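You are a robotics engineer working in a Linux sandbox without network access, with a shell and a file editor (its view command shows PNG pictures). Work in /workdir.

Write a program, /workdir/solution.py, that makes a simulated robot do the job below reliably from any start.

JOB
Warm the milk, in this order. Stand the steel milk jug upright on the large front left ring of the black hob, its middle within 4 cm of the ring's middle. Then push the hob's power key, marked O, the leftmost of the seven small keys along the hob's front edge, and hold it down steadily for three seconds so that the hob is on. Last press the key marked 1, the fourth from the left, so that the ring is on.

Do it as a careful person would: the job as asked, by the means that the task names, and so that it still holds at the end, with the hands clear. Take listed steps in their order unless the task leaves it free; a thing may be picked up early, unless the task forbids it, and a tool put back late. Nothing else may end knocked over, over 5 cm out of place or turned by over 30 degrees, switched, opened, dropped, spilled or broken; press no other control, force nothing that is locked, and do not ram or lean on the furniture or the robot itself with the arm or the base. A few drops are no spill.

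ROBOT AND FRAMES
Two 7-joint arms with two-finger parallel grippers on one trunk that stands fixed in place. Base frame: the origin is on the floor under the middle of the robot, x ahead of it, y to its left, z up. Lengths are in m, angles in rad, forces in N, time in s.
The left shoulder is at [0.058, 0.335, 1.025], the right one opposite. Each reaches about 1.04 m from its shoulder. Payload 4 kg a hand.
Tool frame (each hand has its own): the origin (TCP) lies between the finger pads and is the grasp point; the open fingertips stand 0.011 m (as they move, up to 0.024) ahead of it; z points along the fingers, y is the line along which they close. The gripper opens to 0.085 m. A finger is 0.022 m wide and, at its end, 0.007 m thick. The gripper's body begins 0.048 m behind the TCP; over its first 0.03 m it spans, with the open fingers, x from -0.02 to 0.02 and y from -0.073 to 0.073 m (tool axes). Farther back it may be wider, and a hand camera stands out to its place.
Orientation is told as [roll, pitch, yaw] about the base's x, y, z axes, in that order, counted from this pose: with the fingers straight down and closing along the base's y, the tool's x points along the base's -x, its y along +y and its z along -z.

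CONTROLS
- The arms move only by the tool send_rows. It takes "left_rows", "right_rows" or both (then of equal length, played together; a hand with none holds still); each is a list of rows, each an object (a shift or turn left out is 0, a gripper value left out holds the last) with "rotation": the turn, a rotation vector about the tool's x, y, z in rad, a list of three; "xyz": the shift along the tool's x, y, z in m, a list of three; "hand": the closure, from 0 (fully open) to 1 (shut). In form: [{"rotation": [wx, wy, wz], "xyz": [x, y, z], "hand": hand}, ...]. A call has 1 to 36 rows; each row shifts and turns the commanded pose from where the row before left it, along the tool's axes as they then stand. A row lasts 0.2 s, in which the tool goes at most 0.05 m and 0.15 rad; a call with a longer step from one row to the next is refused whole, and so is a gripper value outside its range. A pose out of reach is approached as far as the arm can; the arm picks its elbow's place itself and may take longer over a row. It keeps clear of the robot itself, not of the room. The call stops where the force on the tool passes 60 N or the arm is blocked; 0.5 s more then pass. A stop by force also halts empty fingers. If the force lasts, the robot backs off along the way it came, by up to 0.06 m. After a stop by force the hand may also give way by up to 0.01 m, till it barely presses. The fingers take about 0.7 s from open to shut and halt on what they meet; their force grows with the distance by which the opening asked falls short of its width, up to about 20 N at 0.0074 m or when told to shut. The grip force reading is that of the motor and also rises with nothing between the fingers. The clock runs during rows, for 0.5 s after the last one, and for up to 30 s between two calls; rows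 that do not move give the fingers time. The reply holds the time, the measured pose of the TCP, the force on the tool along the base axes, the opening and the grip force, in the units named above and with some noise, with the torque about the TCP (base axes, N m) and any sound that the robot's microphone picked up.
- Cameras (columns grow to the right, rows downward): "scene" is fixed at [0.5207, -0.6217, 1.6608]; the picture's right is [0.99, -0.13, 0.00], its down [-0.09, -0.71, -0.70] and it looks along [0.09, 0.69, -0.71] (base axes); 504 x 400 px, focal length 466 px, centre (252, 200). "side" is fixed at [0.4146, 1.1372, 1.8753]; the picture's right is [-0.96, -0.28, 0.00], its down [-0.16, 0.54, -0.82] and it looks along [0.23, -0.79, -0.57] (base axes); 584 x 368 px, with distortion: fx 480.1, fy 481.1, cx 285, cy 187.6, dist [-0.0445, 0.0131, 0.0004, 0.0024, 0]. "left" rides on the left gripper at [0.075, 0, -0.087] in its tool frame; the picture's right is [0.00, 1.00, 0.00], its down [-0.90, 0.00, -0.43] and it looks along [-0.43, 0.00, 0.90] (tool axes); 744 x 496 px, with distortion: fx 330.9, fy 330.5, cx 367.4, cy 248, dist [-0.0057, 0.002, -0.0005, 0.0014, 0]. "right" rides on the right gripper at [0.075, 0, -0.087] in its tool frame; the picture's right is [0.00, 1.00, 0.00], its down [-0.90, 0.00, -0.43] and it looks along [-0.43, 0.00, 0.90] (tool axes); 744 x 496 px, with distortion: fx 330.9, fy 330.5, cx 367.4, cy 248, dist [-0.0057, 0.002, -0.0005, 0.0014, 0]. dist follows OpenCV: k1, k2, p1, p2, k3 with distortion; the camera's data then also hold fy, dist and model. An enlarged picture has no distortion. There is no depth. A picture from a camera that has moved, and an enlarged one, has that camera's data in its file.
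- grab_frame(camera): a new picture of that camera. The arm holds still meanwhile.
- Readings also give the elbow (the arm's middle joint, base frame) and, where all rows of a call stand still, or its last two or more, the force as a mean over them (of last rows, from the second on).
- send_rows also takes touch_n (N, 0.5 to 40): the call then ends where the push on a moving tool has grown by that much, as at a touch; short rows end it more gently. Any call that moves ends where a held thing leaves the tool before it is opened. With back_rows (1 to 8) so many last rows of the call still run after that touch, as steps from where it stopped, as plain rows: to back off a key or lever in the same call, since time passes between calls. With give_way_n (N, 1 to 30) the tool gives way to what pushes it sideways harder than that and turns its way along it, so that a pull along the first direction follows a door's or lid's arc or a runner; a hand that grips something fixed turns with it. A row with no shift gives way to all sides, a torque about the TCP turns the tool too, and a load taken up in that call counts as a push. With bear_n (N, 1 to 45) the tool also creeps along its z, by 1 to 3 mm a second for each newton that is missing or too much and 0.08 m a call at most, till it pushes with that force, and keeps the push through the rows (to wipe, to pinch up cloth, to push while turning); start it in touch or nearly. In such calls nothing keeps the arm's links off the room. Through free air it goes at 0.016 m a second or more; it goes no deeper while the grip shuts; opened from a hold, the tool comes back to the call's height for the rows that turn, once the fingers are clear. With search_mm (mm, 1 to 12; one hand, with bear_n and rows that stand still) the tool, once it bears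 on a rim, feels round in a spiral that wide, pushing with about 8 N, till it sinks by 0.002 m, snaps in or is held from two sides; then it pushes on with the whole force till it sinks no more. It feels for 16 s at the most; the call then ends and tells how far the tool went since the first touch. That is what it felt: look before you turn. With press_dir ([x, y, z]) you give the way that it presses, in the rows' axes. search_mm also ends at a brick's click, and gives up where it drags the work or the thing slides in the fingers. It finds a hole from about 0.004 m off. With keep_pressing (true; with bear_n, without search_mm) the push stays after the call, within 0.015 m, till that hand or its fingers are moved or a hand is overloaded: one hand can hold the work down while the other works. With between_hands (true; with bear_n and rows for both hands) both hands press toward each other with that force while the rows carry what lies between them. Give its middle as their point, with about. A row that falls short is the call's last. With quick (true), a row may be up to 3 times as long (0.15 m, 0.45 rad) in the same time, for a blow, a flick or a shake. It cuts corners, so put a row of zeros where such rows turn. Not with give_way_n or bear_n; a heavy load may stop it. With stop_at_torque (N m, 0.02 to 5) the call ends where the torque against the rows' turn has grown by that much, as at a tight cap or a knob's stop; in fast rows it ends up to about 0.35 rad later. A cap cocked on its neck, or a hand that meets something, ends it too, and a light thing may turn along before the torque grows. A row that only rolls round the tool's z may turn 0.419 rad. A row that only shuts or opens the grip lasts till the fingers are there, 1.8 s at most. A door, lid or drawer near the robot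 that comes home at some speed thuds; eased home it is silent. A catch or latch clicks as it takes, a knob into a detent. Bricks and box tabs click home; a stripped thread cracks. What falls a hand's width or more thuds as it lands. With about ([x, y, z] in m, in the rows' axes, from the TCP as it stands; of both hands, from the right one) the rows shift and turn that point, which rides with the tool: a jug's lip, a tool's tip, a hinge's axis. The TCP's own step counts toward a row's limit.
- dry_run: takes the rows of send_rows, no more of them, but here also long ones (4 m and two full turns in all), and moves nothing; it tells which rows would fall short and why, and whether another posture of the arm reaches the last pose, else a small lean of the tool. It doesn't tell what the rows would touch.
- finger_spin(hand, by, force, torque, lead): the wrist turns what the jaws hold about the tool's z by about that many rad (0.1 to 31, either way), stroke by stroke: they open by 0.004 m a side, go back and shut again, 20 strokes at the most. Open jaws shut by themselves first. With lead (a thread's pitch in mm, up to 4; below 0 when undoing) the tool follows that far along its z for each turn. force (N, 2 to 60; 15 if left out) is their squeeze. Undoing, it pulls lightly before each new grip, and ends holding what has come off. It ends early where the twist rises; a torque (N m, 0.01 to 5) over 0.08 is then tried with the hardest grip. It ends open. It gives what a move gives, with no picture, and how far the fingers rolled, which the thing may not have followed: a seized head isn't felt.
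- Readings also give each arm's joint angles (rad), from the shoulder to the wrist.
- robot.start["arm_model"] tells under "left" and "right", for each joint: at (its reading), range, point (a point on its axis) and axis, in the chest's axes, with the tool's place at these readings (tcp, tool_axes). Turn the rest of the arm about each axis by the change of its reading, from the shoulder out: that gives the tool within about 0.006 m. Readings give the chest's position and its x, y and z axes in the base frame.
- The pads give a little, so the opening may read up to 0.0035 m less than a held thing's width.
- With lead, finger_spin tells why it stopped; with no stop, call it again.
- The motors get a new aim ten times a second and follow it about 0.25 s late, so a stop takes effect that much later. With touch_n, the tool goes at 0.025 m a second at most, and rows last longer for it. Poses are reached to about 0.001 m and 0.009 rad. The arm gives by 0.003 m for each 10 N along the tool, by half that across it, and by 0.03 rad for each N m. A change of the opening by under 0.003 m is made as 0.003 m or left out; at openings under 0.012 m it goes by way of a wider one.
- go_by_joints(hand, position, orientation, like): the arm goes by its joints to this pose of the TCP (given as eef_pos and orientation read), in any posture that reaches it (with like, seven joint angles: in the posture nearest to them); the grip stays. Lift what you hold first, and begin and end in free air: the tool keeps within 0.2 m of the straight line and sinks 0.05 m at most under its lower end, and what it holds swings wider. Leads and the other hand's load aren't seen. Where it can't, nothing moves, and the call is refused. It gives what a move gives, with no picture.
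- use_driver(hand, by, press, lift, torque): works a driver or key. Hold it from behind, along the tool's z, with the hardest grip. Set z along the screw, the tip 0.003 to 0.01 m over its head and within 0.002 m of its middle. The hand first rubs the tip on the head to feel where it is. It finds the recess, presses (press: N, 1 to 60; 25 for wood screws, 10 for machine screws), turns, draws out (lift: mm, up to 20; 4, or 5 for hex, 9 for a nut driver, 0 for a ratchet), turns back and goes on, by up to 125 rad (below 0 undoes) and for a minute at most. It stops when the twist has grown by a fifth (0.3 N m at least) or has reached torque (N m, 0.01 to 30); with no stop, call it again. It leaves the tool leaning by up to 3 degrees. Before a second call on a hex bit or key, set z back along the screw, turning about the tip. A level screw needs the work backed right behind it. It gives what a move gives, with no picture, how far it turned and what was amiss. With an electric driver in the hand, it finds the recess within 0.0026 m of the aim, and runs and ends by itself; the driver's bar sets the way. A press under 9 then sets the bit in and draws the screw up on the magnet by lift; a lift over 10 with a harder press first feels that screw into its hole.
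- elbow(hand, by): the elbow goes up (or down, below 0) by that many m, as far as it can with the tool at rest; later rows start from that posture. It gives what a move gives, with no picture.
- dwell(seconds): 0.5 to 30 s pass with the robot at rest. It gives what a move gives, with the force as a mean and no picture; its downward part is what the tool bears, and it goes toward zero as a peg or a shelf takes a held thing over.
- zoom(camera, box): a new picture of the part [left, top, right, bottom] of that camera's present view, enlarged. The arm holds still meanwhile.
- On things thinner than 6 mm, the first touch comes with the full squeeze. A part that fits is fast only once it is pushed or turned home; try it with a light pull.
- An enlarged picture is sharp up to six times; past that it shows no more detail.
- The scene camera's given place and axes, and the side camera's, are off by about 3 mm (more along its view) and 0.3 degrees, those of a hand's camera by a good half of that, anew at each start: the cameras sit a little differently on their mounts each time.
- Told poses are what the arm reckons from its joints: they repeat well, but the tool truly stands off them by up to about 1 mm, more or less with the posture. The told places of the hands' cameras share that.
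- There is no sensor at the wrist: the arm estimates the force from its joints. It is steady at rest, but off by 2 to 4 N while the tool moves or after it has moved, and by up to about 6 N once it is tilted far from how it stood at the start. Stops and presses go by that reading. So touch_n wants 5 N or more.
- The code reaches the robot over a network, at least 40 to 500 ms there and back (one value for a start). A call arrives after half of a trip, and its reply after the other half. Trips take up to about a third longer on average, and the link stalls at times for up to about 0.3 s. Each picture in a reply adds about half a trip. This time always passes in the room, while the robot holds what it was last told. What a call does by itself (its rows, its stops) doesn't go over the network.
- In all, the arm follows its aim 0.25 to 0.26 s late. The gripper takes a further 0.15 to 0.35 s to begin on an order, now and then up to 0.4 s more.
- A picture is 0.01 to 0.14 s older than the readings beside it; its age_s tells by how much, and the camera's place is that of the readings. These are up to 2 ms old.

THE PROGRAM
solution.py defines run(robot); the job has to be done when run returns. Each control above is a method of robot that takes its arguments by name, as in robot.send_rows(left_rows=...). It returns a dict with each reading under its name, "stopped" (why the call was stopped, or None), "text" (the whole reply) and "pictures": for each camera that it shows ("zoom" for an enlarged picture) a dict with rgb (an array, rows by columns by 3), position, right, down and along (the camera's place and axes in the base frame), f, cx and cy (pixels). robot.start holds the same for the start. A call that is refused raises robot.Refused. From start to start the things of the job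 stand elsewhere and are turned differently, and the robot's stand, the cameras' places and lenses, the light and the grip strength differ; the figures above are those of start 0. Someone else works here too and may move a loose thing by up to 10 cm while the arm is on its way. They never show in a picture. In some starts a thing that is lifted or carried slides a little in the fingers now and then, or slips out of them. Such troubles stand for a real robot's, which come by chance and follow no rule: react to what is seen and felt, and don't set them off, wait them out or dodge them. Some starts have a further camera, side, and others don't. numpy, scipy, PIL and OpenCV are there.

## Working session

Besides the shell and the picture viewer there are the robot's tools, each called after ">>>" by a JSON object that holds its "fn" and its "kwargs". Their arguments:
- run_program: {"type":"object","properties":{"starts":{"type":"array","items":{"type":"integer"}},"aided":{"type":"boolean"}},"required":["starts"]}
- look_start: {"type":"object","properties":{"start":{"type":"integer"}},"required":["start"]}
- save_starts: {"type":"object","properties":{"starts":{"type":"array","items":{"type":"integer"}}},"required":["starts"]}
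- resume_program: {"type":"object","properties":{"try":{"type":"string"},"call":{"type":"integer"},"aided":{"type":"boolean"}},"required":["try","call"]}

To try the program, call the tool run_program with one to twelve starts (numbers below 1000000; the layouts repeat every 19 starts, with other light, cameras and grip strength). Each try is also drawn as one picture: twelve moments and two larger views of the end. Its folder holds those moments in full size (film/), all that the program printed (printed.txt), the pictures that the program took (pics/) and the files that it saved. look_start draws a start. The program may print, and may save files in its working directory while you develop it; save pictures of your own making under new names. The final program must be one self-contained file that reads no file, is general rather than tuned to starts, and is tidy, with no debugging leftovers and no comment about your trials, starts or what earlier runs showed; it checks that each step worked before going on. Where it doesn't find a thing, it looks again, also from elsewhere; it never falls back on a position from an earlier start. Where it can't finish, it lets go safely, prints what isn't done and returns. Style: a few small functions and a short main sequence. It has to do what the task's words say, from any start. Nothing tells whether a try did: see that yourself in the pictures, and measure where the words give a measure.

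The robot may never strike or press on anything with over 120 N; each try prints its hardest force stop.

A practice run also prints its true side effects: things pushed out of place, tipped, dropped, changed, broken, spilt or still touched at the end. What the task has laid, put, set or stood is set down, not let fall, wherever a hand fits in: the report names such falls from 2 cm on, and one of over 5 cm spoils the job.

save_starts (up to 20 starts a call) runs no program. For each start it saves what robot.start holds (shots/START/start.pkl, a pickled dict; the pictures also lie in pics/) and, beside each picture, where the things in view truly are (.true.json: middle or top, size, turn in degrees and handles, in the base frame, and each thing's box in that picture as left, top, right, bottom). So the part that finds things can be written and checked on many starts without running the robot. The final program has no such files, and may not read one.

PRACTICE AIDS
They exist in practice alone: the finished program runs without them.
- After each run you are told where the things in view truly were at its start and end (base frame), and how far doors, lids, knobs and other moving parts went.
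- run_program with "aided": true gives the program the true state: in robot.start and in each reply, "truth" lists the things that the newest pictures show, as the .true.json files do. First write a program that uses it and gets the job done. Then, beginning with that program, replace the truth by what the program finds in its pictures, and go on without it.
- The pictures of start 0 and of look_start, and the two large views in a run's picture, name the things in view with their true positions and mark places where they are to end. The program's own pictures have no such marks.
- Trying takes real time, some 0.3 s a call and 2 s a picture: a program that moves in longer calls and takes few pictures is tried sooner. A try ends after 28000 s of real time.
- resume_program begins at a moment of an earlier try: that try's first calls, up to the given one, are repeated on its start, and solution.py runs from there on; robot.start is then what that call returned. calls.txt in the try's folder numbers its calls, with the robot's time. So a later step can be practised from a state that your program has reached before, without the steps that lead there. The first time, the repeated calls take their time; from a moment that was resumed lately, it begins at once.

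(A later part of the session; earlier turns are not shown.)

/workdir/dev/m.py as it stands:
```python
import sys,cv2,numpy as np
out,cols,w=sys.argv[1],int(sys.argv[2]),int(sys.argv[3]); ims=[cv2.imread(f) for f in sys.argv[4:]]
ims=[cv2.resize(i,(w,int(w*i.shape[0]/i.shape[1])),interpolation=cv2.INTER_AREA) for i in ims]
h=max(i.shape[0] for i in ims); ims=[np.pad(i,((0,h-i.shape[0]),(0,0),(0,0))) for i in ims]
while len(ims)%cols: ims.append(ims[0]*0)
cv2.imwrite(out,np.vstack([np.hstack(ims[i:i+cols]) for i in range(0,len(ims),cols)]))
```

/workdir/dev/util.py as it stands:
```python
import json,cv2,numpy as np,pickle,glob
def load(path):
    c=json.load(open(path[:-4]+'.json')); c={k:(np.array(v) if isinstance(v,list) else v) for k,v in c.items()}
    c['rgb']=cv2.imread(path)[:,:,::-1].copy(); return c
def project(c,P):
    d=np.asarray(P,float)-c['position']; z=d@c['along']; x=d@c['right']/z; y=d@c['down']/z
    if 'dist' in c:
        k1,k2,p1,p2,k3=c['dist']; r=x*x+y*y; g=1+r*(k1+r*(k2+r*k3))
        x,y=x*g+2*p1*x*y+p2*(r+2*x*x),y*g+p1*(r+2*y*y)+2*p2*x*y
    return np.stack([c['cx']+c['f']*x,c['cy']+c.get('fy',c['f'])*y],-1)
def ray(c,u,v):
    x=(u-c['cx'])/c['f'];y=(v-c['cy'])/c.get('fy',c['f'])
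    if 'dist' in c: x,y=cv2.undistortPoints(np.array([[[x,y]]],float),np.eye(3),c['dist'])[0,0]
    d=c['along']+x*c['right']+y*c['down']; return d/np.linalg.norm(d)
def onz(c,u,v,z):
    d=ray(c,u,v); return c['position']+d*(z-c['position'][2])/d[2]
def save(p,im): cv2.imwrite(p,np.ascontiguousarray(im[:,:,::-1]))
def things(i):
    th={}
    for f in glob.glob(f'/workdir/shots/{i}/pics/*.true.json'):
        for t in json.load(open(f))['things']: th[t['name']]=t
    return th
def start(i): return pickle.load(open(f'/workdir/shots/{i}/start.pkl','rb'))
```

View /workdir/runs/003_start2/film.png

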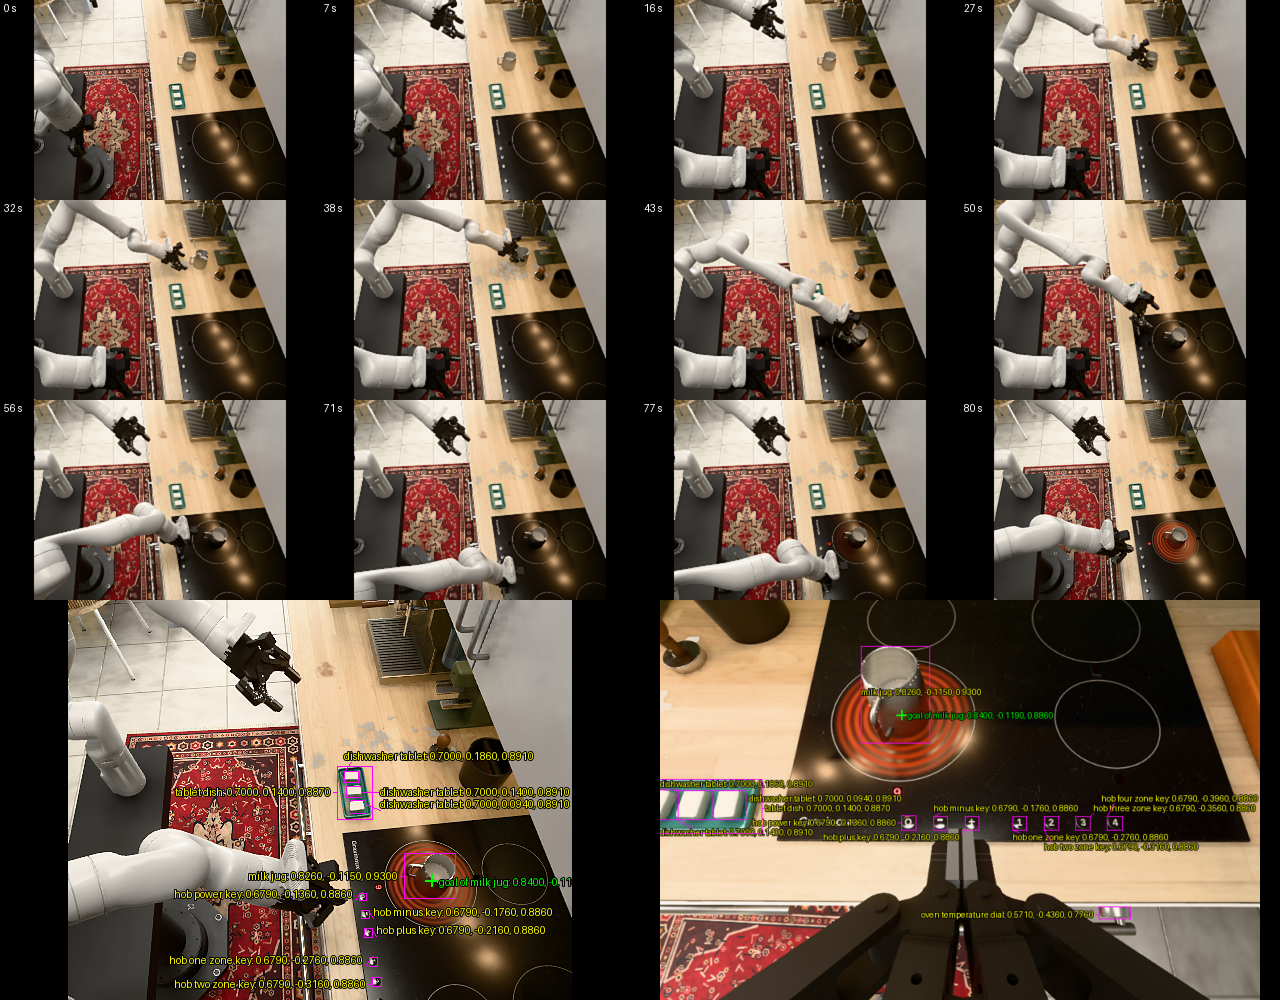

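```bash
cd /workdir/runs/003_start2/pics; python /workdir/dev/m.py /tmp/a.png 3 560 007_left.png 030_left.png 038_left.png 042_right.png 048_right.png 050_right.png 052_right.png 061_right.png 063_right.png; cat ../calls.txt | sed -n 30,52p | tr '\n' ';'
```

```text
30 50.3 s grab_frame;31 53.6 s send_rows;32 56.2 s send_rows;33 56.5 s grab_frame;34 58.1 s send_rows;35 60.1 s send_rows;36 60.5 s grab_frame;37 65.1 s send_rows;38 65.4 s grab_frame;39 67.0 s send_rows;40 67.3 s grab_frame;41 69.1 s send_rows;42 69.4 s grab_frame;43 70.8 s send_rows;44 73.3 s send_rows;45 73.7 s grab_frame;46 75.1 s send_rows;47 75.4 s grab_frame;48 77.0 s send_rows;49 77.3 s grab_frame;50 79.8 s send_rows;51 80.2 s grab_frame;
```

View /tmp/a.png

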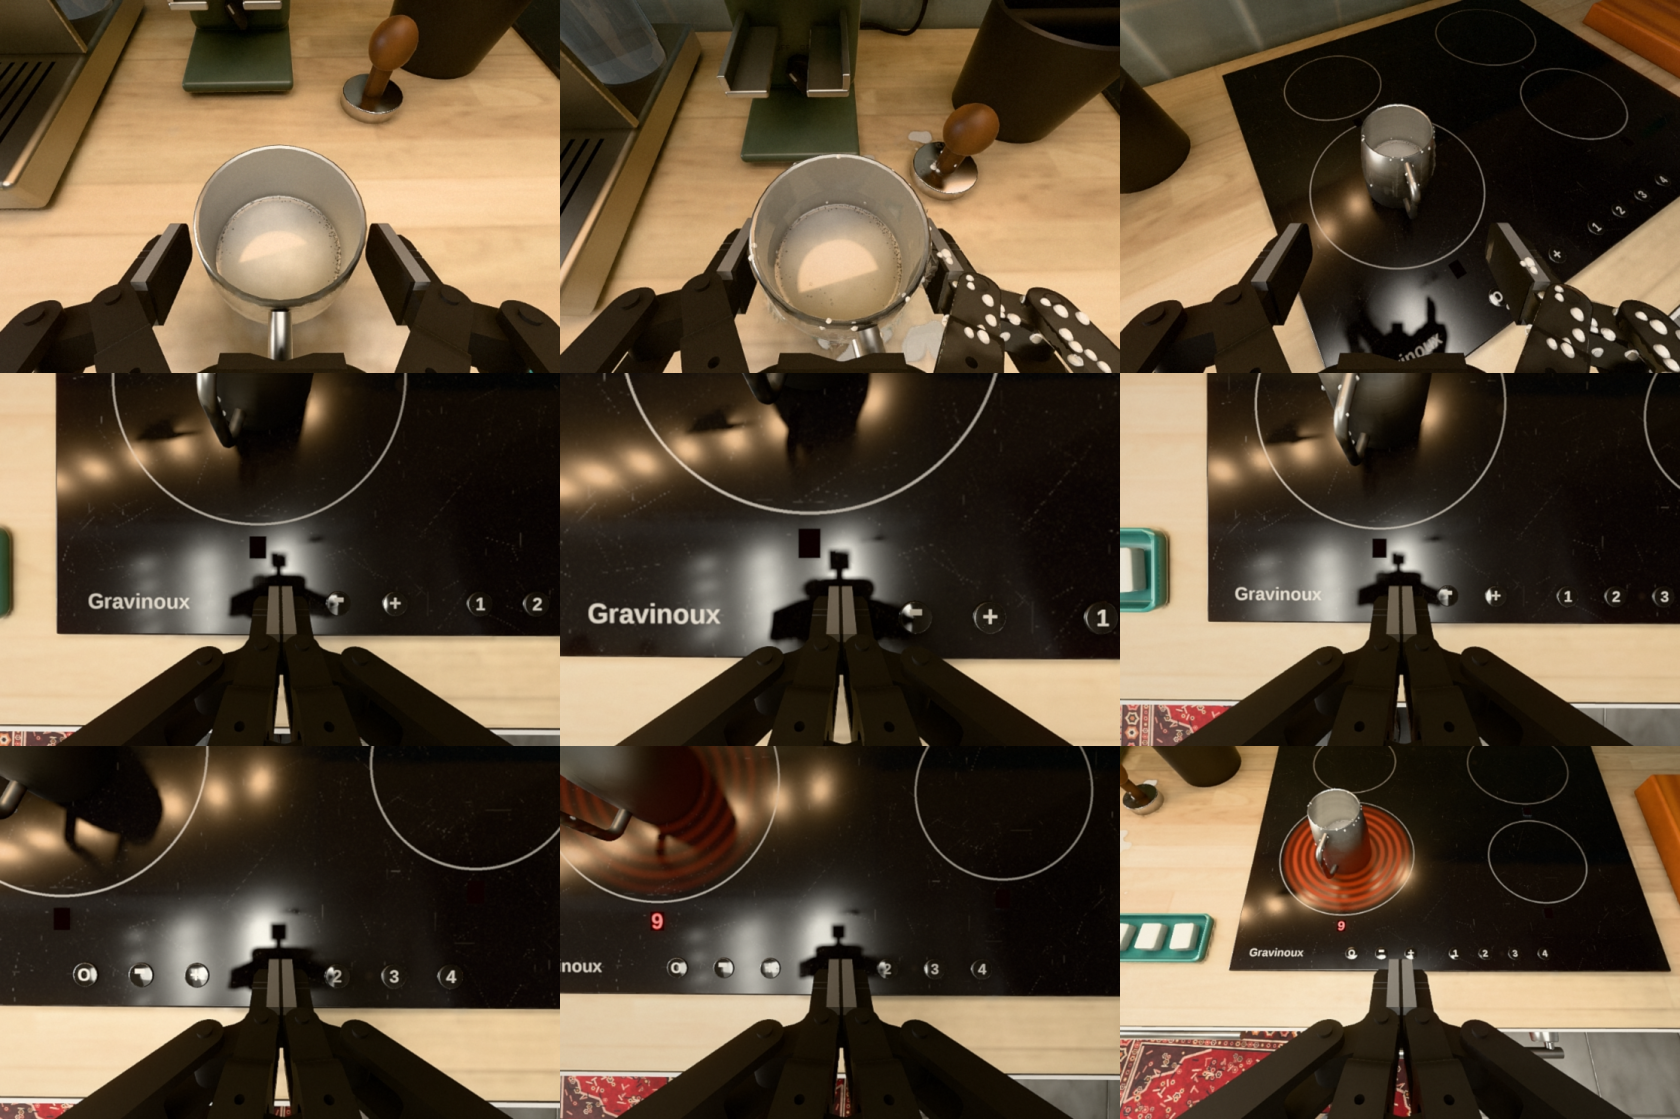

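```bash
cd /workdir/dev && cat > g1.py <<'E'
from util import *
def tri(obs):
    A=np.zeros((3,3));b=np.zeros(3)
    for i,cam,u,v in obs:
        c=start(i)['pictures'][cam]; ring=np.array(things(i)['hob front left ring']['top'])*[1,1,0]
        d=ray(c,u,v);M=np.eye(3)-np.outer(d,d);A+=M;b+=M@(c['position']-ring)
    return np.linalg.solve(A,b).round(3)
print('cupboard corner (ring frame)',tri([(13,'scene',322,117),(16,'scene',243,36),(12,'scene',371,348),(10,'side',375,160)]))
# clearance table
bar=np.array([(0.034,0.078),(0.045,0.0765),(0.057,0.075),(0.061,0.072),(0.063,0.066),(0.063,0.055),(0.062,0.04),(0.061,0.028),(0.056,0.022),(0.04,0.022)])
s_=np.linspace(0,len(bar)-1,40); bar=np.c_[np.interp(s_,range(len(bar)),bar[:,0]),np.interp(s_,range(len(bar)),bar[:,1])]
boxes=np.array([[0.011,0.036,0.055,-0.2,0.014],[0.02,0.03,0.073,-0.2,-0.028],[0.02,0,0.073,-0.2,-0.048],[0.04,0,0.073,-0.2,-0.078]])
def clear(beta,t,h,s):
    P=np.c_[-bar[:,0]*np.cos(beta),bar[:,0]*np.sin(beta),bar[:,1]-h]
    P=np.vstack([P,[-0.0285,0,0.088-0.002-h]])
    z=P[:,0]*np.sin(t)-P[:,2]*np.cos(t)+s; x=P[:,0]*np.cos(t)+P[:,2]*np.sin(t); y=abs(P[:,1])
    d=[np.sqrt(np.maximum(abs(x)-b[0],0)**2+np.maximum(np.maximum(b[1]-y,y-b[2]),0)**2+np.maximum(z-b[4],0)**2).min() for b in boxes]
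    return min(d)-0.004
print('beta      ',*[f'{b:4d}' for b in range(0,181,10)])
for t,h,s in [(30,.068,0),(35,.068,0),(40,.068,0),(40,.068,.003),(45,.068,.003),(50,.068,.003),(50,.072,.003),(55,.072,.003),(45,.062,.003),(50,.062,.003),(55,.06,.003),(65,.058,.003),(75,.05,.003)]:
    print(t,f'{h:.3f}',f'{s:.3f}',*[f'{clear(np.radians(b),np.radians(t),h,s)*1000:4.0f}' for b in range(0,181,10)])
E
python g1.py
```

```text
cupboard corner (ring frame) [-0.023 -0.276  1.411]
beta          0   10   20   30   40   50   60   70   80   90  100  110  120  130  140  150  160  170  180
30 0.068 0.000   14   14   14    8    2    2   -1   -4   -4   -4   -4    1    7   12   14   14   14   14   14
35 0.068 0.000   13   13   13    6   -0   -0   -3   -4   -4   -4   -4    1    6   12   13   13   13   13   13
40 0.068 0.000   11   12   12    5   -2   -3   -4   -4   -4   -4   -4    1    6   11   12   12   12   12   12
40 0.068 0.003   14   14   12    5   -1   -0   -4   -4   -4   -4   -4    1    6   11   15   15   15   15   15
45 0.068 0.003   10   10   10    3   -4   -3   -4   -4   -4   -4   -4    1    6   11   14   14   14   14   14
50 0.068 0.003    6    6    6    1   -4   -4   -4   -4   -4   -4   -4    1    5   10   14   14   14   14   14
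50 0.072 0.003   10   10   10    3   -3   -2   -4   -4   -4   -4   -4   -2    2    8   14   16   16   16   16
55 0.072 0.003    5    5    6    1   -4   -4   -4   -4   -4   -4   -4   -3    1    8   14   16   16   16   16
45 0.062 0.003    4    4    4    1   -4   -4   -4   -4   -4   -4    1    3   10   10   10   10   10   10   10
50 0.062 0.003   -0   -0    0   -2   -4   -4   -4   -4   -4   -4    1    3    9   10   10   10   10   10   10
55 0.060 0.003   -4   -4   -4   -4   -4   -4   -4   -4   -4   -3    3    4    9    9    9    9    9    9    9
65 0.058 0.003   -4   -4   -4   -4   -4   -4   -4   -4   -3    1    3    4    9    9    9    9    9    9    9
75 0.050 0.003   -4   -4   -4   -4   -4   -4   -4   -0    2    3    2    5   12   12   12   12   12   12   12
```

```bash
cd /workdir/dev && cat > aided.py <<'E'
import itertools, pickle
from collections import namedtuple
import cv2
import numpy as np
from scipy.spatial.transform import Rotation

UP = np.array([0.0, 0.0, 1.0])
FINGERS_DOWN = np.diag([-1.0, 1.0, -1.0])
WRIST_TO_TCP = 0.31
WRIST_REACH = 0.715
FINGERTIP_EDGE = np.array([-0.011, 0.0, 0.024])
GRIPPER_BOXES = np.array([[0.011, 0.036, 0.055, 0.014], [0.02, 0.03, 0.073, -0.028],
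                          [0.02, 0.0, 0.073, -0.048], [0.04, 0.0, 0.073, -0.078]])
HOB_THICKNESS = 0.006
POWER_KEY, RING_KEY = (-0.161, -0.0175), (-0.161, -0.1575)
HANDLE = np.array([(0.036, 0.078), (0.043, 0.077), (0.05, 0.076), (0.057, 0.075), (0.061, 0.072), (0.063, 0.066),
                   (0.063, 0.056), (0.0625, 0.046), (0.062, 0.036), (0.061, 0.028), (0.056, 0.022), (0.048, 0.022), (0.04, 0.022)])
Place = namedtuple('Place', 'point yaw')
Grasp = namedtuple('Grasp', 'arm azimuth tilt height')
LOG=[]

def heading(a): return np.array([np.cos(a), np.sin(a), 0.0])
def at(place, ahead, left, up=0.0):
    return place.point + ahead*heading(place.yaw) + left*heading(place.yaw+np.pi/2) + up*UP
def wrap(a): return (a+np.pi)%(2*np.pi)-np.pi
def tool_axes(azimuth, tilt):
    z = np.sin(tilt)*heading(azimuth) - np.cos(tilt)*UP
    y = heading(azimuth-np.pi/2)
    return np.column_stack([np.cross(y, z), y, z])

class Arm:
    def __init__(self, robot, side):
        self.robot, self.side, self.reply = robot, side, robot.start
        self.shoulder = np.add(robot.start['chest position'], robot.start['arm_model'][side]['point'][1])
    def read(self, name): return self.reply[f'{self.side}_{name}']
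    def pose(self):
        return np.array(self.read('eef_pos')), Rotation.from_euler('xyz', self.read('orientation')).as_matrix() @ FINGERS_DOWN
    def bearing(self, point):
        return np.arctan2(point[1]-self.shoulder[1], point[0]-self.shoulder[0])
    def stretch(self, point, axes):
        return np.linalg.norm(point - WRIST_TO_TCP*axes[:, 2] - self.shoulder)
    def send(self, rows, **options):
        self.reply = self.robot.send_rows(**{f'{self.side}_rows': rows}, **options)
        heard=[l for l in self.reply['text'].split('\n') if l.startswith('heard')]
        print('  ',self.side,'t',self.reply['t'],self.read('eef_pos'),'F',self.read('contact_force'),'w',self.read('grip_width'),self.read('joint angles'),self.read('elbow'),self.reply['stopped'],heard)
    def move(self, point, axes=None, speed=0.15, **options):
        start, start_axes = self.pose()
        turn = np.zeros(3) if axes is None else Rotation.from_matrix(start_axes.T @ axes).as_rotvec()
        count = int(np.ceil(max(np.linalg.norm(point-start)/(0.2*speed), np.linalg.norm(turn)/0.08)*1.2))+1
        ramp = np.minimum(np.minimum(np.arange(count), np.arange(count)[::-1])+1, 3)
        rows, now = [], start_axes
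        for share in ramp/ramp.sum():
            rows.append({'xyz': (now.T @ (point-start)*share).tolist(), 'rotation': (turn*share).tolist()})
            now = now @ Rotation.from_rotvec(turn*share).as_matrix()
        for first in range(0, count, 36):
            self.send(rows[first:first+36], **options)
            if self.reply['stopped']: break
        e=np.linalg.norm(self.pose()[0]-point); er=0 if axes is None else Rotation.from_matrix(self.pose()[1].T@axes).magnitude()
        if e>0.003 or er>0.02: print('   OFF',round(e,4),round(er,3))
    def travel(self, point, axes):
        swing = self.bearing(point - WRIST_TO_TCP*axes[:, 2])
        like = [float(-swing if self.side == 'left' else swing), 0.3, 0, 1.6, 0, 0.8, 0]
        self.reply = self.robot.go_by_joints(hand=self.side, position=point.tolist(), like=like,
            orientation=Rotation.from_matrix(axes @ FINGERS_DOWN).as_euler('xyz').tolist())
        print('  ',self.side,'joints t',self.reply['t'],self.read('eef_pos'),self.read('joint angles'),self.read('elbow'),self.reply['stopped'])
    def look(self,label):
        r=self.robot.grab_frame(camera=self.side)
        v=dict(r['pictures'][self.side]); v['rgb']=cv2.imencode('.png',v['rgb'])[1]
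        t=r['truth']; t=t['things'] if isinstance(t,dict) else t
        T.update({x['name']:x for x in t})
        LOG.append(dict(label=label,side=self.side,view=v,truth=dict(T),pose=self.pose(),width=self.read('grip_width')))
        pickle.dump(LOG,open('log.pkl','wb'))
T={}
def true_jug():
    j=T['milk jug']; ha=np.radians(j['yaw']+90); J=np.array(j['centre'])-0.0145*heading(ha); J[2]=j['foot_top_z'][0]
    print('jug',J.round(4),j['yaw'],j['tilt'])
    return Place(J,ha)

def grasp_pose(foot, azimuth, tilt, height):
    axes = tool_axes(azimuth, tilt)
    return foot + height*UP - 0.003*axes[:, 2], axes

def room_for_hand(jug, point, axes, azimuth):
    parts = jug.point + HANDLE[:, :1]*heading(jug.yaw) + HANDLE[:, 1:]*UP
    parts = np.vstack([parts, jug.point - 0.0285*heading(azimuth) + 0.086*UP])
    x, y, z = ((parts-point) @ axes).T[..., None]
    half_x, inner, outer, front = GRIPPER_BOXES.T
    gaps = np.maximum([abs(x)-half_x, np.maximum(inner-abs(y), abs(y)-outer), z-front], 0)
    return np.linalg.norm(gaps, axis=0).min()-0.004

def plan_grasp(arms, jug, hob):
    best=None
    for arm, swing, tilt, height in itertools.product(arms, np.radians(np.arange(-60, 61, 4)), np.radians(np.arange(35, 76, 5)), (0.06, 0.064, 0.068, 0.072)):
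        azimuth = arm.bearing(jug.point)+swing
        point, axes = grasp_pose(jug.point, azimuth, tilt, height)
        st=(arm.stretch(point, axes), arm.stretch(*grasp_pose(hob.point, arm.bearing(hob.point), tilt, height)))
        if max(st) > WRIST_REACH or abs(wrap(azimuth-hob.yaw))>np.radians(80): continue
        room=room_for_hand(jug, point, axes, azimuth)
        merit = min(room, 0.01) - 0.004*swing**2 - 0.3*(height-0.06) - 0.004*abs(tilt-0.9) - 0.05*max(max(st)-0.69,0)
        if best is None or merit>best[0]: best=(merit,Grasp(arm, azimuth, tilt, height),room,swing,st)
    print('plan',best[1].arm.side,np.degrees([best[1].azimuth,best[1].tilt,best[3]]).round(),best[1].height,'room',round(best[2],4),np.round(best[4],3))
    return best[1]

def survey_pose(arm, hob):
    left = (arm.shoulder-hob.point) @ heading(hob.yaw+np.pi/2)
    return at(hob, -0.24, np.clip(left, -0.2, 0.4), 0.28), tool_axes(hob.yaw, np.radians(38))

def run(robot):
    t=robot.start['truth']; t=t['things'] if isinstance(t,dict) else t
    T.update({x['name']:x for x in t})
    hob=Place(np.array(T['hob front left ring']['top']),np.radians(T['hob front left ring']['yaw']+90))
    arms=[Arm(robot,s) for s in ('left','right')]
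    for arm in arms[::-1]: arm.travel(*survey_pose(arm,hob))
    for arm in arms: arm.look('survey')
    jug=true_jug()
    for back in (0.14,0.09,0.09,0.09):
        g=plan_grasp(arms,jug,hob); arm=g.arm
        point,axes=grasp_pose(jug.point,*g[1:])
        arm.move(point-back*axes[:,2],axes); arm.look('hover')
        old,jug=jug,true_jug()
        if back<0.1 and np.linalg.norm(old.point-jug.point)<0.003: break
    arm.move(point-0.04*axes[:,2],axes,speed=0.06); arm.look('near'); true_jug()
    arm.move(point,axes,speed=0.04); arm.look('at'); true_jug()
    arm.send([{'hand':1}])
    arm.look('shut'); true_jug()
    arm.move(point+0.025*UP,axes,speed=0.04); arm.look('lifted'); true_jug()
    left=(jug.point-hob.point)@heading(hob.yaw+np.pi/2)
    az1=arm.bearing(hob.point)
    for foot,az in ((at(hob,-0.04,left-0.05,0.019),g.azimuth),(at(hob,-0.04,0.2,0.019),(g.azimuth+az1)/2),(at(hob,0,0,0.019),az1)):
        arm.move(*grasp_pose(foot,az,g.tilt,g.height),speed=0.08); arm.look('carry'); true_jug()
    point,axes=grasp_pose(hob.point,az1,g.tilt,g.height)
    arm.move(point-0.003*UP,axes,speed=0.012,touch_n=5)
    arm.send([{'hand':0}])
    arm.move(point-0.14*axes[:,2],axes,speed=0.08); arm.look('placed'); true_jug()
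    arm.move(*survey_pose(arm,hob))
    arm=min(arms,key=lambda a:np.linalg.norm(a.shoulder-at(hob,*POWER_KEY)))
    axes=tool_axes(hob.yaw,np.radians(28))
    arm.move(at(hob,-0.17,-0.09,0.12),axes); arm.look('keys')
    arm.send([{'hand':1}])
    for key,n in ((POWER_KEY,18),(RING_KEY,2)):
        point=at(hob,*key)-axes@FINGERTIP_EDGE
        arm.move(point+0.03*UP,axes); arm.look('overkey')
        arm.move(point+0.004*UP,axes,speed=0.05)
        arm.send([{}]*n,bear_n=12,press_dir=(axes.T@-UP).tolist())
        arm.move(point+0.04*UP,axes)
    arm.move(*survey_pose(arm,hob)); arm.look('end')
E
cat > t1.py <<'E'
from util import *
import aided as A
class R: pass
for i in range(19):
    r=R(); r.start=start(i); A.T.update(things(i)); T=A.T
    hob=A.Place(np.array(T['hob front left ring']['top']),np.radians(T['hob front left ring']['yaw']+90))
    import io,contextlib
    with contextlib.redirect_stdout(io.StringIO()): jug=A.true_jug()
    print(i,end=' '); A.plan_grasp([A.Arm(r,s) for s in ('left','right')],jug,hob)
E
python t1.py; cp aided.py ../solution.py
```

```text
0 plan left [-5. 65.  0.] 0.06 room 0.0102 [0.516 0.666]
1 plan left [-17.  65.  -4.] 0.06 room 0.0101 [0.499 0.618]
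2 plan left [-0. 45.  0.] 0.068 room 0.0099 [0.532 0.698]
3 plan left [49. 60. 48.] 0.06 room 0.0093 [0.617 0.592]
4 plan left [ 7. 50.  4.] 0.072 room 0.0101 [0.575 0.699]
5 plan left [-1. 40.  0.] 0.064 room 0.0103 [0.572 0.698]
6 plan left [42. 60. 40.] 0.06 room 0.0093 [0.616 0.613]
7 plan left [-1. 40.  0.] 0.064 room 0.0102 [0.492 0.698]
8 plan left [-8. 65.  0.] 0.06 room 0.0102 [0.475 0.599]
9 plan right [ 9. 65. 12.] 0.06 room 0.0101 [0.544 0.353]
10 plan right [48. 65.  0.] 0.06 room 0.0102 [0.686 0.54 ]
11 plan right [27. 35. 24.] 0.06 room 0.0094 [0.666 0.494]
12 plan left [20. 40. 28.] 0.064 room 0.0097 [0.652 0.698]
13 plan left [14. 40.  8.] 0.064 room 0.0103 [0.525 0.698]
14 plan left [-10.  40.   0.] 0.064 room 0.0102 [0.674 0.677]
15 plan left [-11.  65.  -4.] 0.06 room 0.0102 [0.509 0.599]
16 plan left [ 6. 40.  0.] 0.064 room 0.0102 [0.576 0.693]
17 plan left [ 2. 65.  0.] 0.06 room 0.0102 [0.516 0.638]
18 plan left [13. 65. 12.] 0.06 room 0.0102 [0.514 0.598]
```

>>> {"fn": "run_program", "kwargs": {"starts": [0,9], "aided": true}}

```text
start 0: the program ran to its end; ended at 87 s after 43 calls; force stops 0; side effects: milk jug tipped; spilled 95 ml or g; something was spilt; picture: runs/004_start0/film.png
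truly, at the start (base frame, m): milk jug middle [0.865, 0.277, 0.924], turned -55.0 degrees; hob front left ring top [0.89, -0.119, 0.886], turned -90.0 degrees; hob power key middle [0.729, -0.136, 0.886], slid to -0.0 (shut 0.0, open 0.002); hob one zone key middle [0.729, -0.276, 0.886], slid to -0.0 (shut 0.0, open 0.002)
truly, at the end (base frame, m): milk jug middle [0.873, 0.039, 0.923], turned -62.0 degrees; hob front left ring top [0.89, -0.119, 0.886], turned -90.0 degrees; hob power key middle [0.729, -0.136, 0.886], slid to -0.0 (shut 0.0, open 0.002); hob one zone key middle [0.729, -0.276, 0.886], slid to -0.0 (shut 0.0, open 0.002); hob two zone key middle [0.729, -0.316, 0.886], slid to -0.0 (shut 0.0, open 0.002); hob three zone key middle [0.729, -0.356, 0.886], slid to -0.0 (shut 0.0, open 0.002); hob four zone key middle [0.729, -0.396, 0.886], slid to -0.0 (shut 0.0, open 0.002); dishwasher tablet middle [0.75, 0.186, 0.891], turned 175.0 degrees; hob plus key middle [0.729, -0.216, 0.886], slid to -0.0 (shut 0.0, open 0.002); dishwasher tablet middle [0.75, 0.14, 0.891], turned 179.0 degrees; hob minus key middle [0.729, -0.176, 0.886], slid to -0.0 (shut 0.0, open 0.002); tablet dish middle [0.75, 0.14, 0.887], turned 180.0 degrees; dishwasher tablet middle [0.75, 0.094, 0.891], turned -177.0 degrees; espresso machine steam wand middle [0.945, 0.55, 1.186], slid to 0.075 (shut 0.0, open 0.075); oven temperature dial middle [0.621, -0.436, 0.776], turned to -0.0 degrees (shut 0.0, open 260.0); dishwasher program dial middle [0.648, 0.347, 0.761], turned to 0.0 degrees (shut 0.0, open 240.0)
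truly, parts that move: hob power key slides from 0 (shut) to 2 (open) mm: -0 at the start, -0 to 1.4 on the way, -0 at the end; hob one zone key slides from 0 (shut) to 2 (open) mm: -0 at the start, -0 to 1.3 on the way, -0 at the end; hob two zone key slides from 0 (shut) to 2 (open) mm: -0 at the start, -0 to -0 on the way, -0 at the end; hob three zone key slides from 0 (shut) to 2 (open) mm: -0 at the start, -0 to -0 on the way, -0 at the end; hob four zone key slides from 0 (shut) to 2 (open) mm: -0 at the start, -0 to -0 on the way, -0 at the end; hob plus key slides from 0 (shut) to 2 (open) mm: -0 at the start, -0 to -0 on the way, -0 at the end; hob minus key slides from 0 (shut) to 2 (open) mm: -0 at the start, -0 to -0 on the way, -0 at the end; oven temperature dial turns from 0 (shut) to 260 (open) degrees: -0 at the start, -0 to -0 on the way, -0 at the end
48.1 [0.8775, -0.0686, 0.9535] F [0.7, 0.0, 0.1] w 0.0 [0.461, 1.021, 0.016, 1.084, 0.016, -0.096, -0.03] [0.3838, 0.175, 1.2449] None []
   left t 54.0 [0.8879, -0.1173, 0.9439] F [0.3, -0.5, 0.0] w 0.0 [0.485, 1.112, -0.016, 0.901, 0.033, 0.0, -0.016] [0.3959, 0.159, 1.2108] None []
   left t 55.7 [0.8879, -0.1173, 0.9436] F [0.3, -0.4, 0.0] w 0.0851 [0.485, 1.112, -0.016, 0.901, 0.033, 0.0, -0.016] [0.3959, 0.159, 1.2108] None []
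   left t 58.8 [0.7763, -0.0566, 1.0072] F [0.2, -2.0, -1.9] w 0.0851 [0.487, 0.75, -0.007, 1.489, 0.024, -0.23, -0.014] [0.3159, 0.2009, 1.333] None []
jug [0.8602 0.0322 0.873 ] -62.0 86
   left t 63.3 [0.6499, 0.2819, 1.1643] F [0.9, -0.9, 0.0] w 0.0851 [0.321, 0.211, 0.267, 1.456, -0.016, 0.819, -0.073] [0.1469, 0.307, 1.4362] None []
   right t 66.0 [0.7194, -0.209, 1.0054] F [-1.1, -1.9, -0.5] w 0.0851 [0.286, 0.574, 0.103, 1.319, 0.061, 0.77, -0.243] [0.281, -0.27, 1.3781] None []
   right t 68.2 [0.7192, -0.2093, 1.0055] F [-1.1, -1.9, -0.4] w 0.0 [0.286, 0.574, 0.101, 1.321, 0.061, 0.77, -0.241] [0.281, -0.2708, 1.3781] None []
   right t 69.9 [0.7284, -0.1359, 0.9429] F [-3.0, -1.5, 1.9] w 0.0 [0.438, 0.702, 0.155, 1.302, 0.096, 0.682, -0.408] [0.309, -0.2189, 1.346] None []
   right t 71.9 [0.7267, -0.1368, 0.9156] F [-1.7, 0.0, 0.9] w 0.0 [0.44, 0.728, 0.159, 1.347, 0.098, 0.613, -0.417] [0.316, -0.2149, 1.3389] None []
   right t 76.2 [0.7271, -0.1366, 0.913] F [-7.4, -2.4, 12.2] w 0.0 [0.436, 0.731, 0.154, 1.347, 0.096, 0.607, -0.41] [0.3182, -0.2161, 1.337] None ['heard: click']
   right t 77.5 [0.7271, -0.1367, 0.943] F [-1.5, -0.4, 1.4] w 0.0 [0.433, 0.698, 0.15, 1.306, 0.096, 0.684, -0.4] [0.308, -0.2211, 1.3471] None []
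   OFF 0.0094 0.002
   right t 79.6 [0.7275, -0.2759, 0.9434] F [-3.7, 0.3, 0.1] w 0.0 [0.131, 0.63, 0.047, 1.433, 0.04, 0.597, -0.133] [0.3061, -0.3029, 1.3649] None []
   right t 81.6 [0.7278, -0.2774, 0.9155] F [-2.8, -0.6, 1.7] w 0.0 [0.124, 0.663, 0.042, 1.468, 0.04, 0.527, -0.124] [0.3181, -0.303, 1.356] None []
   right t 82.7 [0.7278, -0.2773, 0.913] F [-3.2, -0.4, 6.3] w 0.0 [0.126, 0.665, 0.044, 1.477, 0.04, 0.511, -0.126] [0.3188, -0.3031, 1.356] None ['heard: click']
   right t 83.9 [0.727, -0.2758, 0.9484] F [-1.9, -0.7, -1.7] w 0.0 [0.124, 0.625, 0.04, 1.421, 0.038, 0.614, -0.122] [0.3051, -0.3049, 1.366] None []
   OFF 0.004 0.005
   right t 87.0 [0.6504, -0.3207, 1.1658] F [-2.6, -1.3, 0.3] w 0.0 [0.033, 0.209, 0.019, 1.445, 0.005, 0.827, -0.017] [0.147, -0.332, 1.436] None []

start 9: the program crashed; ended at 9 s after 2 calls; force stops 0; side effects: none; picture: runs/004_start9/film.png
truly, at the start (base frame, m): milk jug middle [0.885, -0.366, 0.924], turned -23.0 degrees; hob front left ring top [0.616, -0.642, 0.886], turned -135.0 degrees; hob power key middle [0.49, -0.541, 0.886], slid to -0.0 (shut 0.0, open 0.002); hob one zone key middle [0.391, -0.64, 0.886], slid to -0.0 (shut 0.0, open 0.002); hob minus key middle [0.462, -0.569, 0.886], slid to -0.0 (shut 0.0, open 0.002); hob plus key middle [0.433, -0.598, 0.886], slid to -0.0 (shut 0.0, open 0.002); oven mode dial middle [0.442, -0.437, 0.776], turned to -0.0 degrees (shut 0.0, open 270.0); hob two zone key middle [0.363, -0.668, 0.886], slid to -0.0 (shut 0.0, open 0.002); dishwasher tablet middle [0.668, -0.393, 0.891], turned 138.0 degrees; hob three zone key middle [0.334, -0.697, 0.886], slid to -0.0 (shut 0.0, open 0.002); dishwasher tablet middle [0.7, -0.361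, 0.891], turned 134.0 degrees; tablet dish middle [0.7, -0.361, 0.887], turned 135.0 degrees; hob four zone key middle [0.306, -0.725, 0.886], slid to -0.0 (shut 0.0, open 0.002); dishwasher tablet middle [0.733, -0.328, 0.891], turned 130.0 degrees
truly, at the end (base frame, m): milk jug middle [0.885, -0.366, 0.924], turned -23.0 degrees; hob front left ring top [0.616, -0.642, 0.886], turned -135.0 degrees; hob power key middle [0.49, -0.541, 0.886], slid to -0.0 (shut 0.0, open 0.002); hob one zone key middle [0.391, -0.64, 0.886], slid to -0.0 (shut 0.0, open 0.002); hob two zone key middle [0.363, -0.668, 0.886], slid to -0.0 (shut 0.0, open 0.002); hob three zone key middle [0.334, -0.697, 0.886], slid to -0.0 (shut 0.0, open 0.002); hob plus key middle [0.433, -0.598, 0.886], slid to -0.0 (shut 0.0, open 0.002); hob four zone key middle [0.306, -0.725, 0.886], slid to -0.0 (shut 0.0, open 0.002); hob minus key middle [0.462, -0.569, 0.886], slid to -0.0 (shut 0.0, open 0.002); oven temperature dial middle [0.202, -0.677, 0.776], turned to -0.0 degrees (shut 0.0, open 260.0); oven mode dial middle [0.442, -0.437, 0.776], turned to -0.0 degrees (shut 0.0, open 270.0)
truly, parts that move: hob power key slides from 0 (shut) to 2 (open) mm: -0 at the start, -0 to -0 on the way, -0 at the end; hob one zone key slides from 0 (shut) to 2 (open) mm: -0 at the start, -0 to -0 on the way, -0 at the end; hob minus key slides from 0 (shut) to 2 (open) mm: -0 at the start, -0 to -0 on the way, -0 at the end; hob plus key slides from 0 (shut) to 2 (open) mm: -0 at the start, -0 to -0 on the way, -0 at the end; oven mode dial turns from 0 (shut) to 270 (open) degrees: -0 at the start, -0 to -0 on the way, -0 at the end; hob two zone key slides from 0 (shut) to 2 (open) mm: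 -0 at the start, -0 to -0 on the way, -0 at the end; hob three zone key slides from 0 (shut) to 2 (open) mm: -0 at the start, -0 to -0 on the way, -0 at the end; hob four zone key slides from 0 (shut) to 2 (open) mm: -0 at the start, -0 to -0 on the way, -0 at the end
   right joints t 8.3 [0.3256, -0.593, 1.1661] [-0.869, -0.316, -0.052, 1.932, -0.047, 0.86, 0.045] [-0.0291, -0.2329, 1.4251] None
Traceback (most recent call last):
  File "solution.py", line 113, in run
    for arm in arms[::-1]: arm.travel(*survey_pose(arm,hob))
                           ~~~~~~~~~~^^^^^^^^^^^^^^^^^^^^^^^
  File "solution.py", line 63, in travel
    self.reply = self.robot.go_by_joints(hand=self.side, position=point.tolist(), like=like,
                 ~~~~~~~~~~~~~~~~~~~~~~~^^^^^^^^^^^^^^^^^^^^^^^^^^^^^^^^^^^^^^^^^^^^^^^^^^^^
Refused: it found no way there; nothing moved
```

```bash
cd /workdir/runs/004_start0; ls; head -32 printed.txt | cut -c1-260; cat > /workdir/dev/showlog.py <<'E'
import sys,pickle,cv2,numpy as np
L=pickle.load(open(sys.argv[1]+'/log.pkl','rb')); idx=[int(a) for a in sys.argv[4:]] or range(len(L)); cols=int(sys.argv[2]); w=int(sys.argv[3])
ims=[]
for i in idx:
    im=cv2.imdecode(L[i]['view']['rgb'],1)[:,:,::-1].copy(); im=cv2.resize(im,(w,w*2//3),interpolation=cv2.INTER_AREA); cv2.putText(im,f"{i} {L[i]['label']}",(5,20),0,0.6,(0,255,0),2); ims.append(im)
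while len(ims)%cols: ims.append(ims[0]*0)
cv2.imwrite('/tmp/a.png',np.vstack([np.hstack(ims[i:i+cols]) for i in range(0,len(ims),cols)]))
E
python /workdir/dev/showlog.py . 4 440 0 1 2 3 4 5 6 7 8 9 10 12
```

```text
calls.txt
film
film.png
log.pkl
pics
printed.txt
solution.py
   right joints t 8.6 [0.6504, -0.3191, 1.1663] [0.094, 0.206, 0.093, 1.45, -0.021, 0.824, -0.003] [0.146, -0.3269, 1.437] None
   left joints t 16.2 [0.6503, 0.2813, 1.1657] [0.18, 0.213, 0.082, 1.44, 0.063, 0.833, -0.134] [0.1489, 0.319, 1.436] None
jug [0.8531 0.2687 0.88  ] -55.0 0
plan left [-5. 65.  0.] 0.06 room 0.0102 [0.516 0.666]
   left t 19.5 [0.7232, 0.28, 1.0008] F [0.1, -0.5, 0.2] w 0.0851 [0.108, 0.515, 0.063, 2.03, 0.086, -0.543, -0.086] [0.2671, 0.3129, 1.3911] None []
jug [0.8531 0.2687 0.88  ] -55.0 0
plan left [-5. 65.  0.] 0.06 room 0.0102 [0.516 0.666]
   left t 21.5 [0.7699, 0.2753, 0.9787] F [-0.5, -0.7, -1.1] w 0.0851 [0.119, 0.628, 0.068, 1.888, 0.065, -0.511, -0.087] [0.307, 0.3059, 1.3649] None []
jug [0.8531 0.2687 0.88  ] -55.0 0
   left t 23.7 [0.8145, 0.272, 0.9586] F [0.3, -1.0, -1.0] w 0.0851 [0.113, 0.735, 0.063, 1.744, 0.068, -0.473, -0.093] [0.3411, 0.304, 1.337] None []
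jug [0.8531 0.2687 0.88  ] -55.0 0
   left t 26.1 [0.8505, 0.2684, 0.9415] F [-0.3, 0.1, -1.1] w 0.0851 [0.099, 0.82, 0.049, 1.614, 0.087, -0.429, -0.101] [0.3669, 0.305, 1.3109] None []
jug [0.8531 0.2687 0.88  ] -55.0 0
   left t 28.4 [0.8503, 0.269, 0.9414] F [0.4, -0.5, -1.0] w 0.0757 [0.094, 0.82, 0.045, 1.616, 0.093, -0.433, -0.103] [0.3669, 0.306, 1.311] None []
jug [0.8533 0.2695 0.88  ] -54.0 0
   left t 30.8 [0.8502, 0.269, 0.9657] F [0.7, -0.3, -4.5] w 0.0708 [0.105, 0.777, 0.052, 1.602, 0.079, -0.368, -0.101] [0.3542, 0.304, 1.3251] None []
jug [0.8513 0.2705 0.884 ] -54.0 0
   left t 33.3 [0.8475, 0.2187, 0.9666] F [0.8, -0.8, -3.1] w 0.0689 [0.267, 0.784, 0.157, 1.593, -0.063, -0.358, -0.068] [0.348, 0.257, 1.3219] None []
jug [0.8469 0.2207 0.88  ] -50.0 1
   left t 36.7 [0.8479, 0.0817, 0.9664] F [1.4, 0.3, -2.2] w 0.0689 [0.342, 0.834, 0.052, 1.471, 0.007, -0.298, -0.049] [0.356, 0.2313, 1.3069] None []
jug [0.8473 0.084  0.88  ] -61.0 0
   left t 39.9 [0.8635, -0.0012, 0.9673] F [0.4, -1.5, -0.9] w 0.0 [0.414, 0.913, 0.038, 1.281, 0.007, -0.187, -0.037] [0.367, 0.201, 1.2823] stopped in row 8 (left hand): the held thing left the tool; the commanded pose is now the measured one []
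   OFF 0.119 0.12
jug [0.8602 0.0322 0.873 ] -62.0 86
   left t 48.1 [0.8775, -0.0686, 0.9535] F [0.7, 0.0, 0.1] w 0.0 [0.461, 1.021, 0.016, 1.084, 0.016, -0.096, -0.03] [0.3838, 0.175, 1.2449] None []
   left t 54.0 [0.8879, -0.1173, 0.9439] F [0.3, -0.5, 0.0] w 0.0 [0.485, 1.112, -0.016, 0.901, 0.033, 0.0, -0.016] [0.3959, 0.159, 1.2108] None []
   left t 55.7 [0.8879, -0.1173, 0.9436] F [0.3, -0.4, 0.0] w 0.0851 [0.485, 1.112, -0.016, 0.901, 0.033, 0.0, -0.016] [0.3959, 0.159, 1.2108] None []
   left t 58.8 [0.7763, -0.0566, 1.0072] F [0.2, -2.0, -1.9] w 0.0851 [0.487, 0.75, -0.007, 1.489, 0.024, -0.23, -0.014] [0.3159, 0.2009, 1.333] None []
jug [0.8602 0.0322 0.873 ] -62.0 86
   left t 63.3 [0.6499, 0.2819, 1.1643] F [0.9, -0.9, 0.0] w 0.0851 [0.321, 0.211, 0.267, 1.456, -0.016, 0.819, -0.073] [0.1469, 0.307, 1.4362] None []
   right t 66.0 [0.7194, -0.209, 1.0054] F [-1.1, -1.9, -0.5] w 0.0851 [0.286, 0.574, 0.103, 1.319, 0.061, 0.77, -0.243] [0.281, -0.27, 1.3781] None []
   right t 68.2 [0.7192, -0.2093, 1.0055] F [-1.1, -1.9, -0.4] w 0.0 [0.286, 0.574, 0.101, 1.321, 0.061, 0.77, -0.241] [0.281, -0.2708, 1.3781] None []
```

View /tmp/a.png

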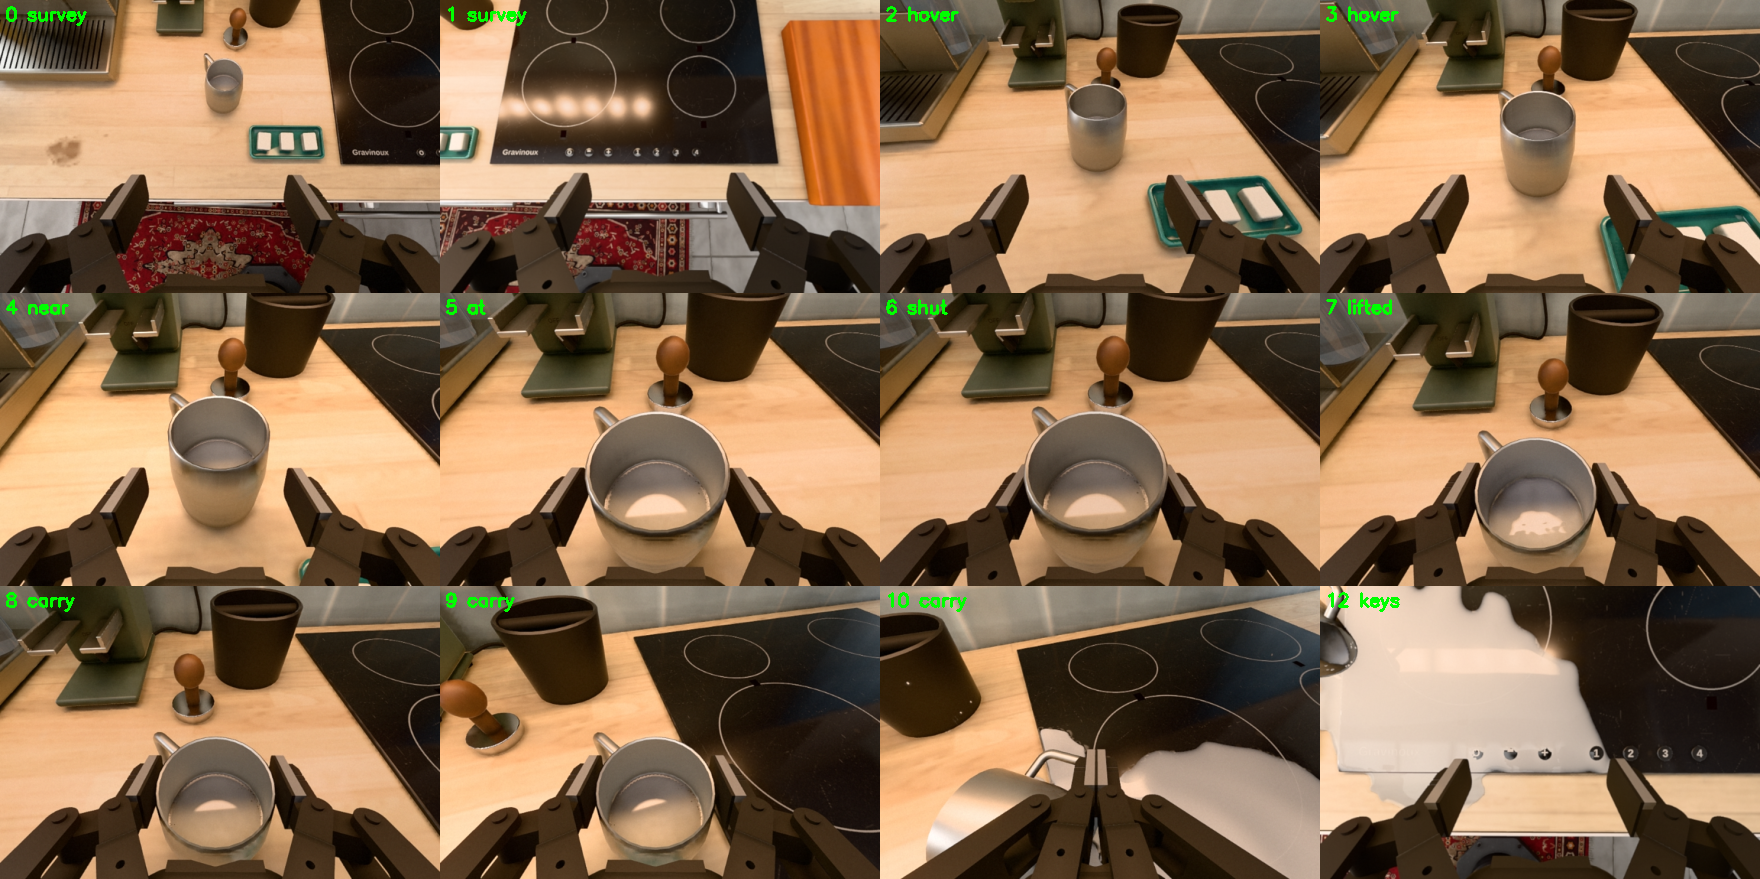

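```bash
cd /workdir/dev && cat > e3.py <<'E'

def run(robot):
    t=robot.start['truth']; t=t['things'] if isinstance(t,dict) else t
    T.update({x['name']:x for x in t})
    hob=Place(np.array(T['hob front left ring']['top']),np.radians(T['hob front left ring']['yaw']+90))
    arm=Arm(robot,'left')
    arm.travel(*survey_pose(arm,hob))
    for tilt,h in ((65,0.06),(80,0.043),(50,0.066)):
        arm.look('x'); jug=true_jug()
        point,axes=grasp_pose(jug.point,arm.bearing(jug.point),np.radians(tilt),h)
        arm.move(point-0.09*axes[:,2]+0.02*UP,axes); arm.look('x'); jug=true_jug()
        point,axes=grasp_pose(jug.point,arm.bearing(jug.point),np.radians(tilt),h)
        arm.move(point,axes,speed=0.05)
        arm.send([{'hand':1}]); print('@@ grasp',tilt,h,arm.read('grip_width'),arm.read('finger_force'))
        def rep(n):
            arm.look('x'); j=T['milk jug']; print('@@',n,arm.reply['t'],'rise',round(arm.pose()[0][2]-point[2],4),'foot',j['foot_top_z'],j['tilt'],arm.read('grip_width'),arm.read('finger_force'),arm.read('contact_force'))
        for dz in (0.008,0.016,0.025):
            arm.move(point+dz*UP,axes,speed=0.04); rep('lift')
        arm.send([{}]*10); rep('wait')
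        for dy in (-0.06,0):
            arm.move(point+[0,dy,0.025],axes,speed=0.06); rep('side')
        arm.move(point,axes,speed=0.012,touch_n=5); rep('down')
        arm.send([{'hand':0}])
        arm.move(point-0.09*axes[:,2]+0.02*UP,axes)
E
cat aided.py e3.py > ../solution.py
```

```text
(no output)
```

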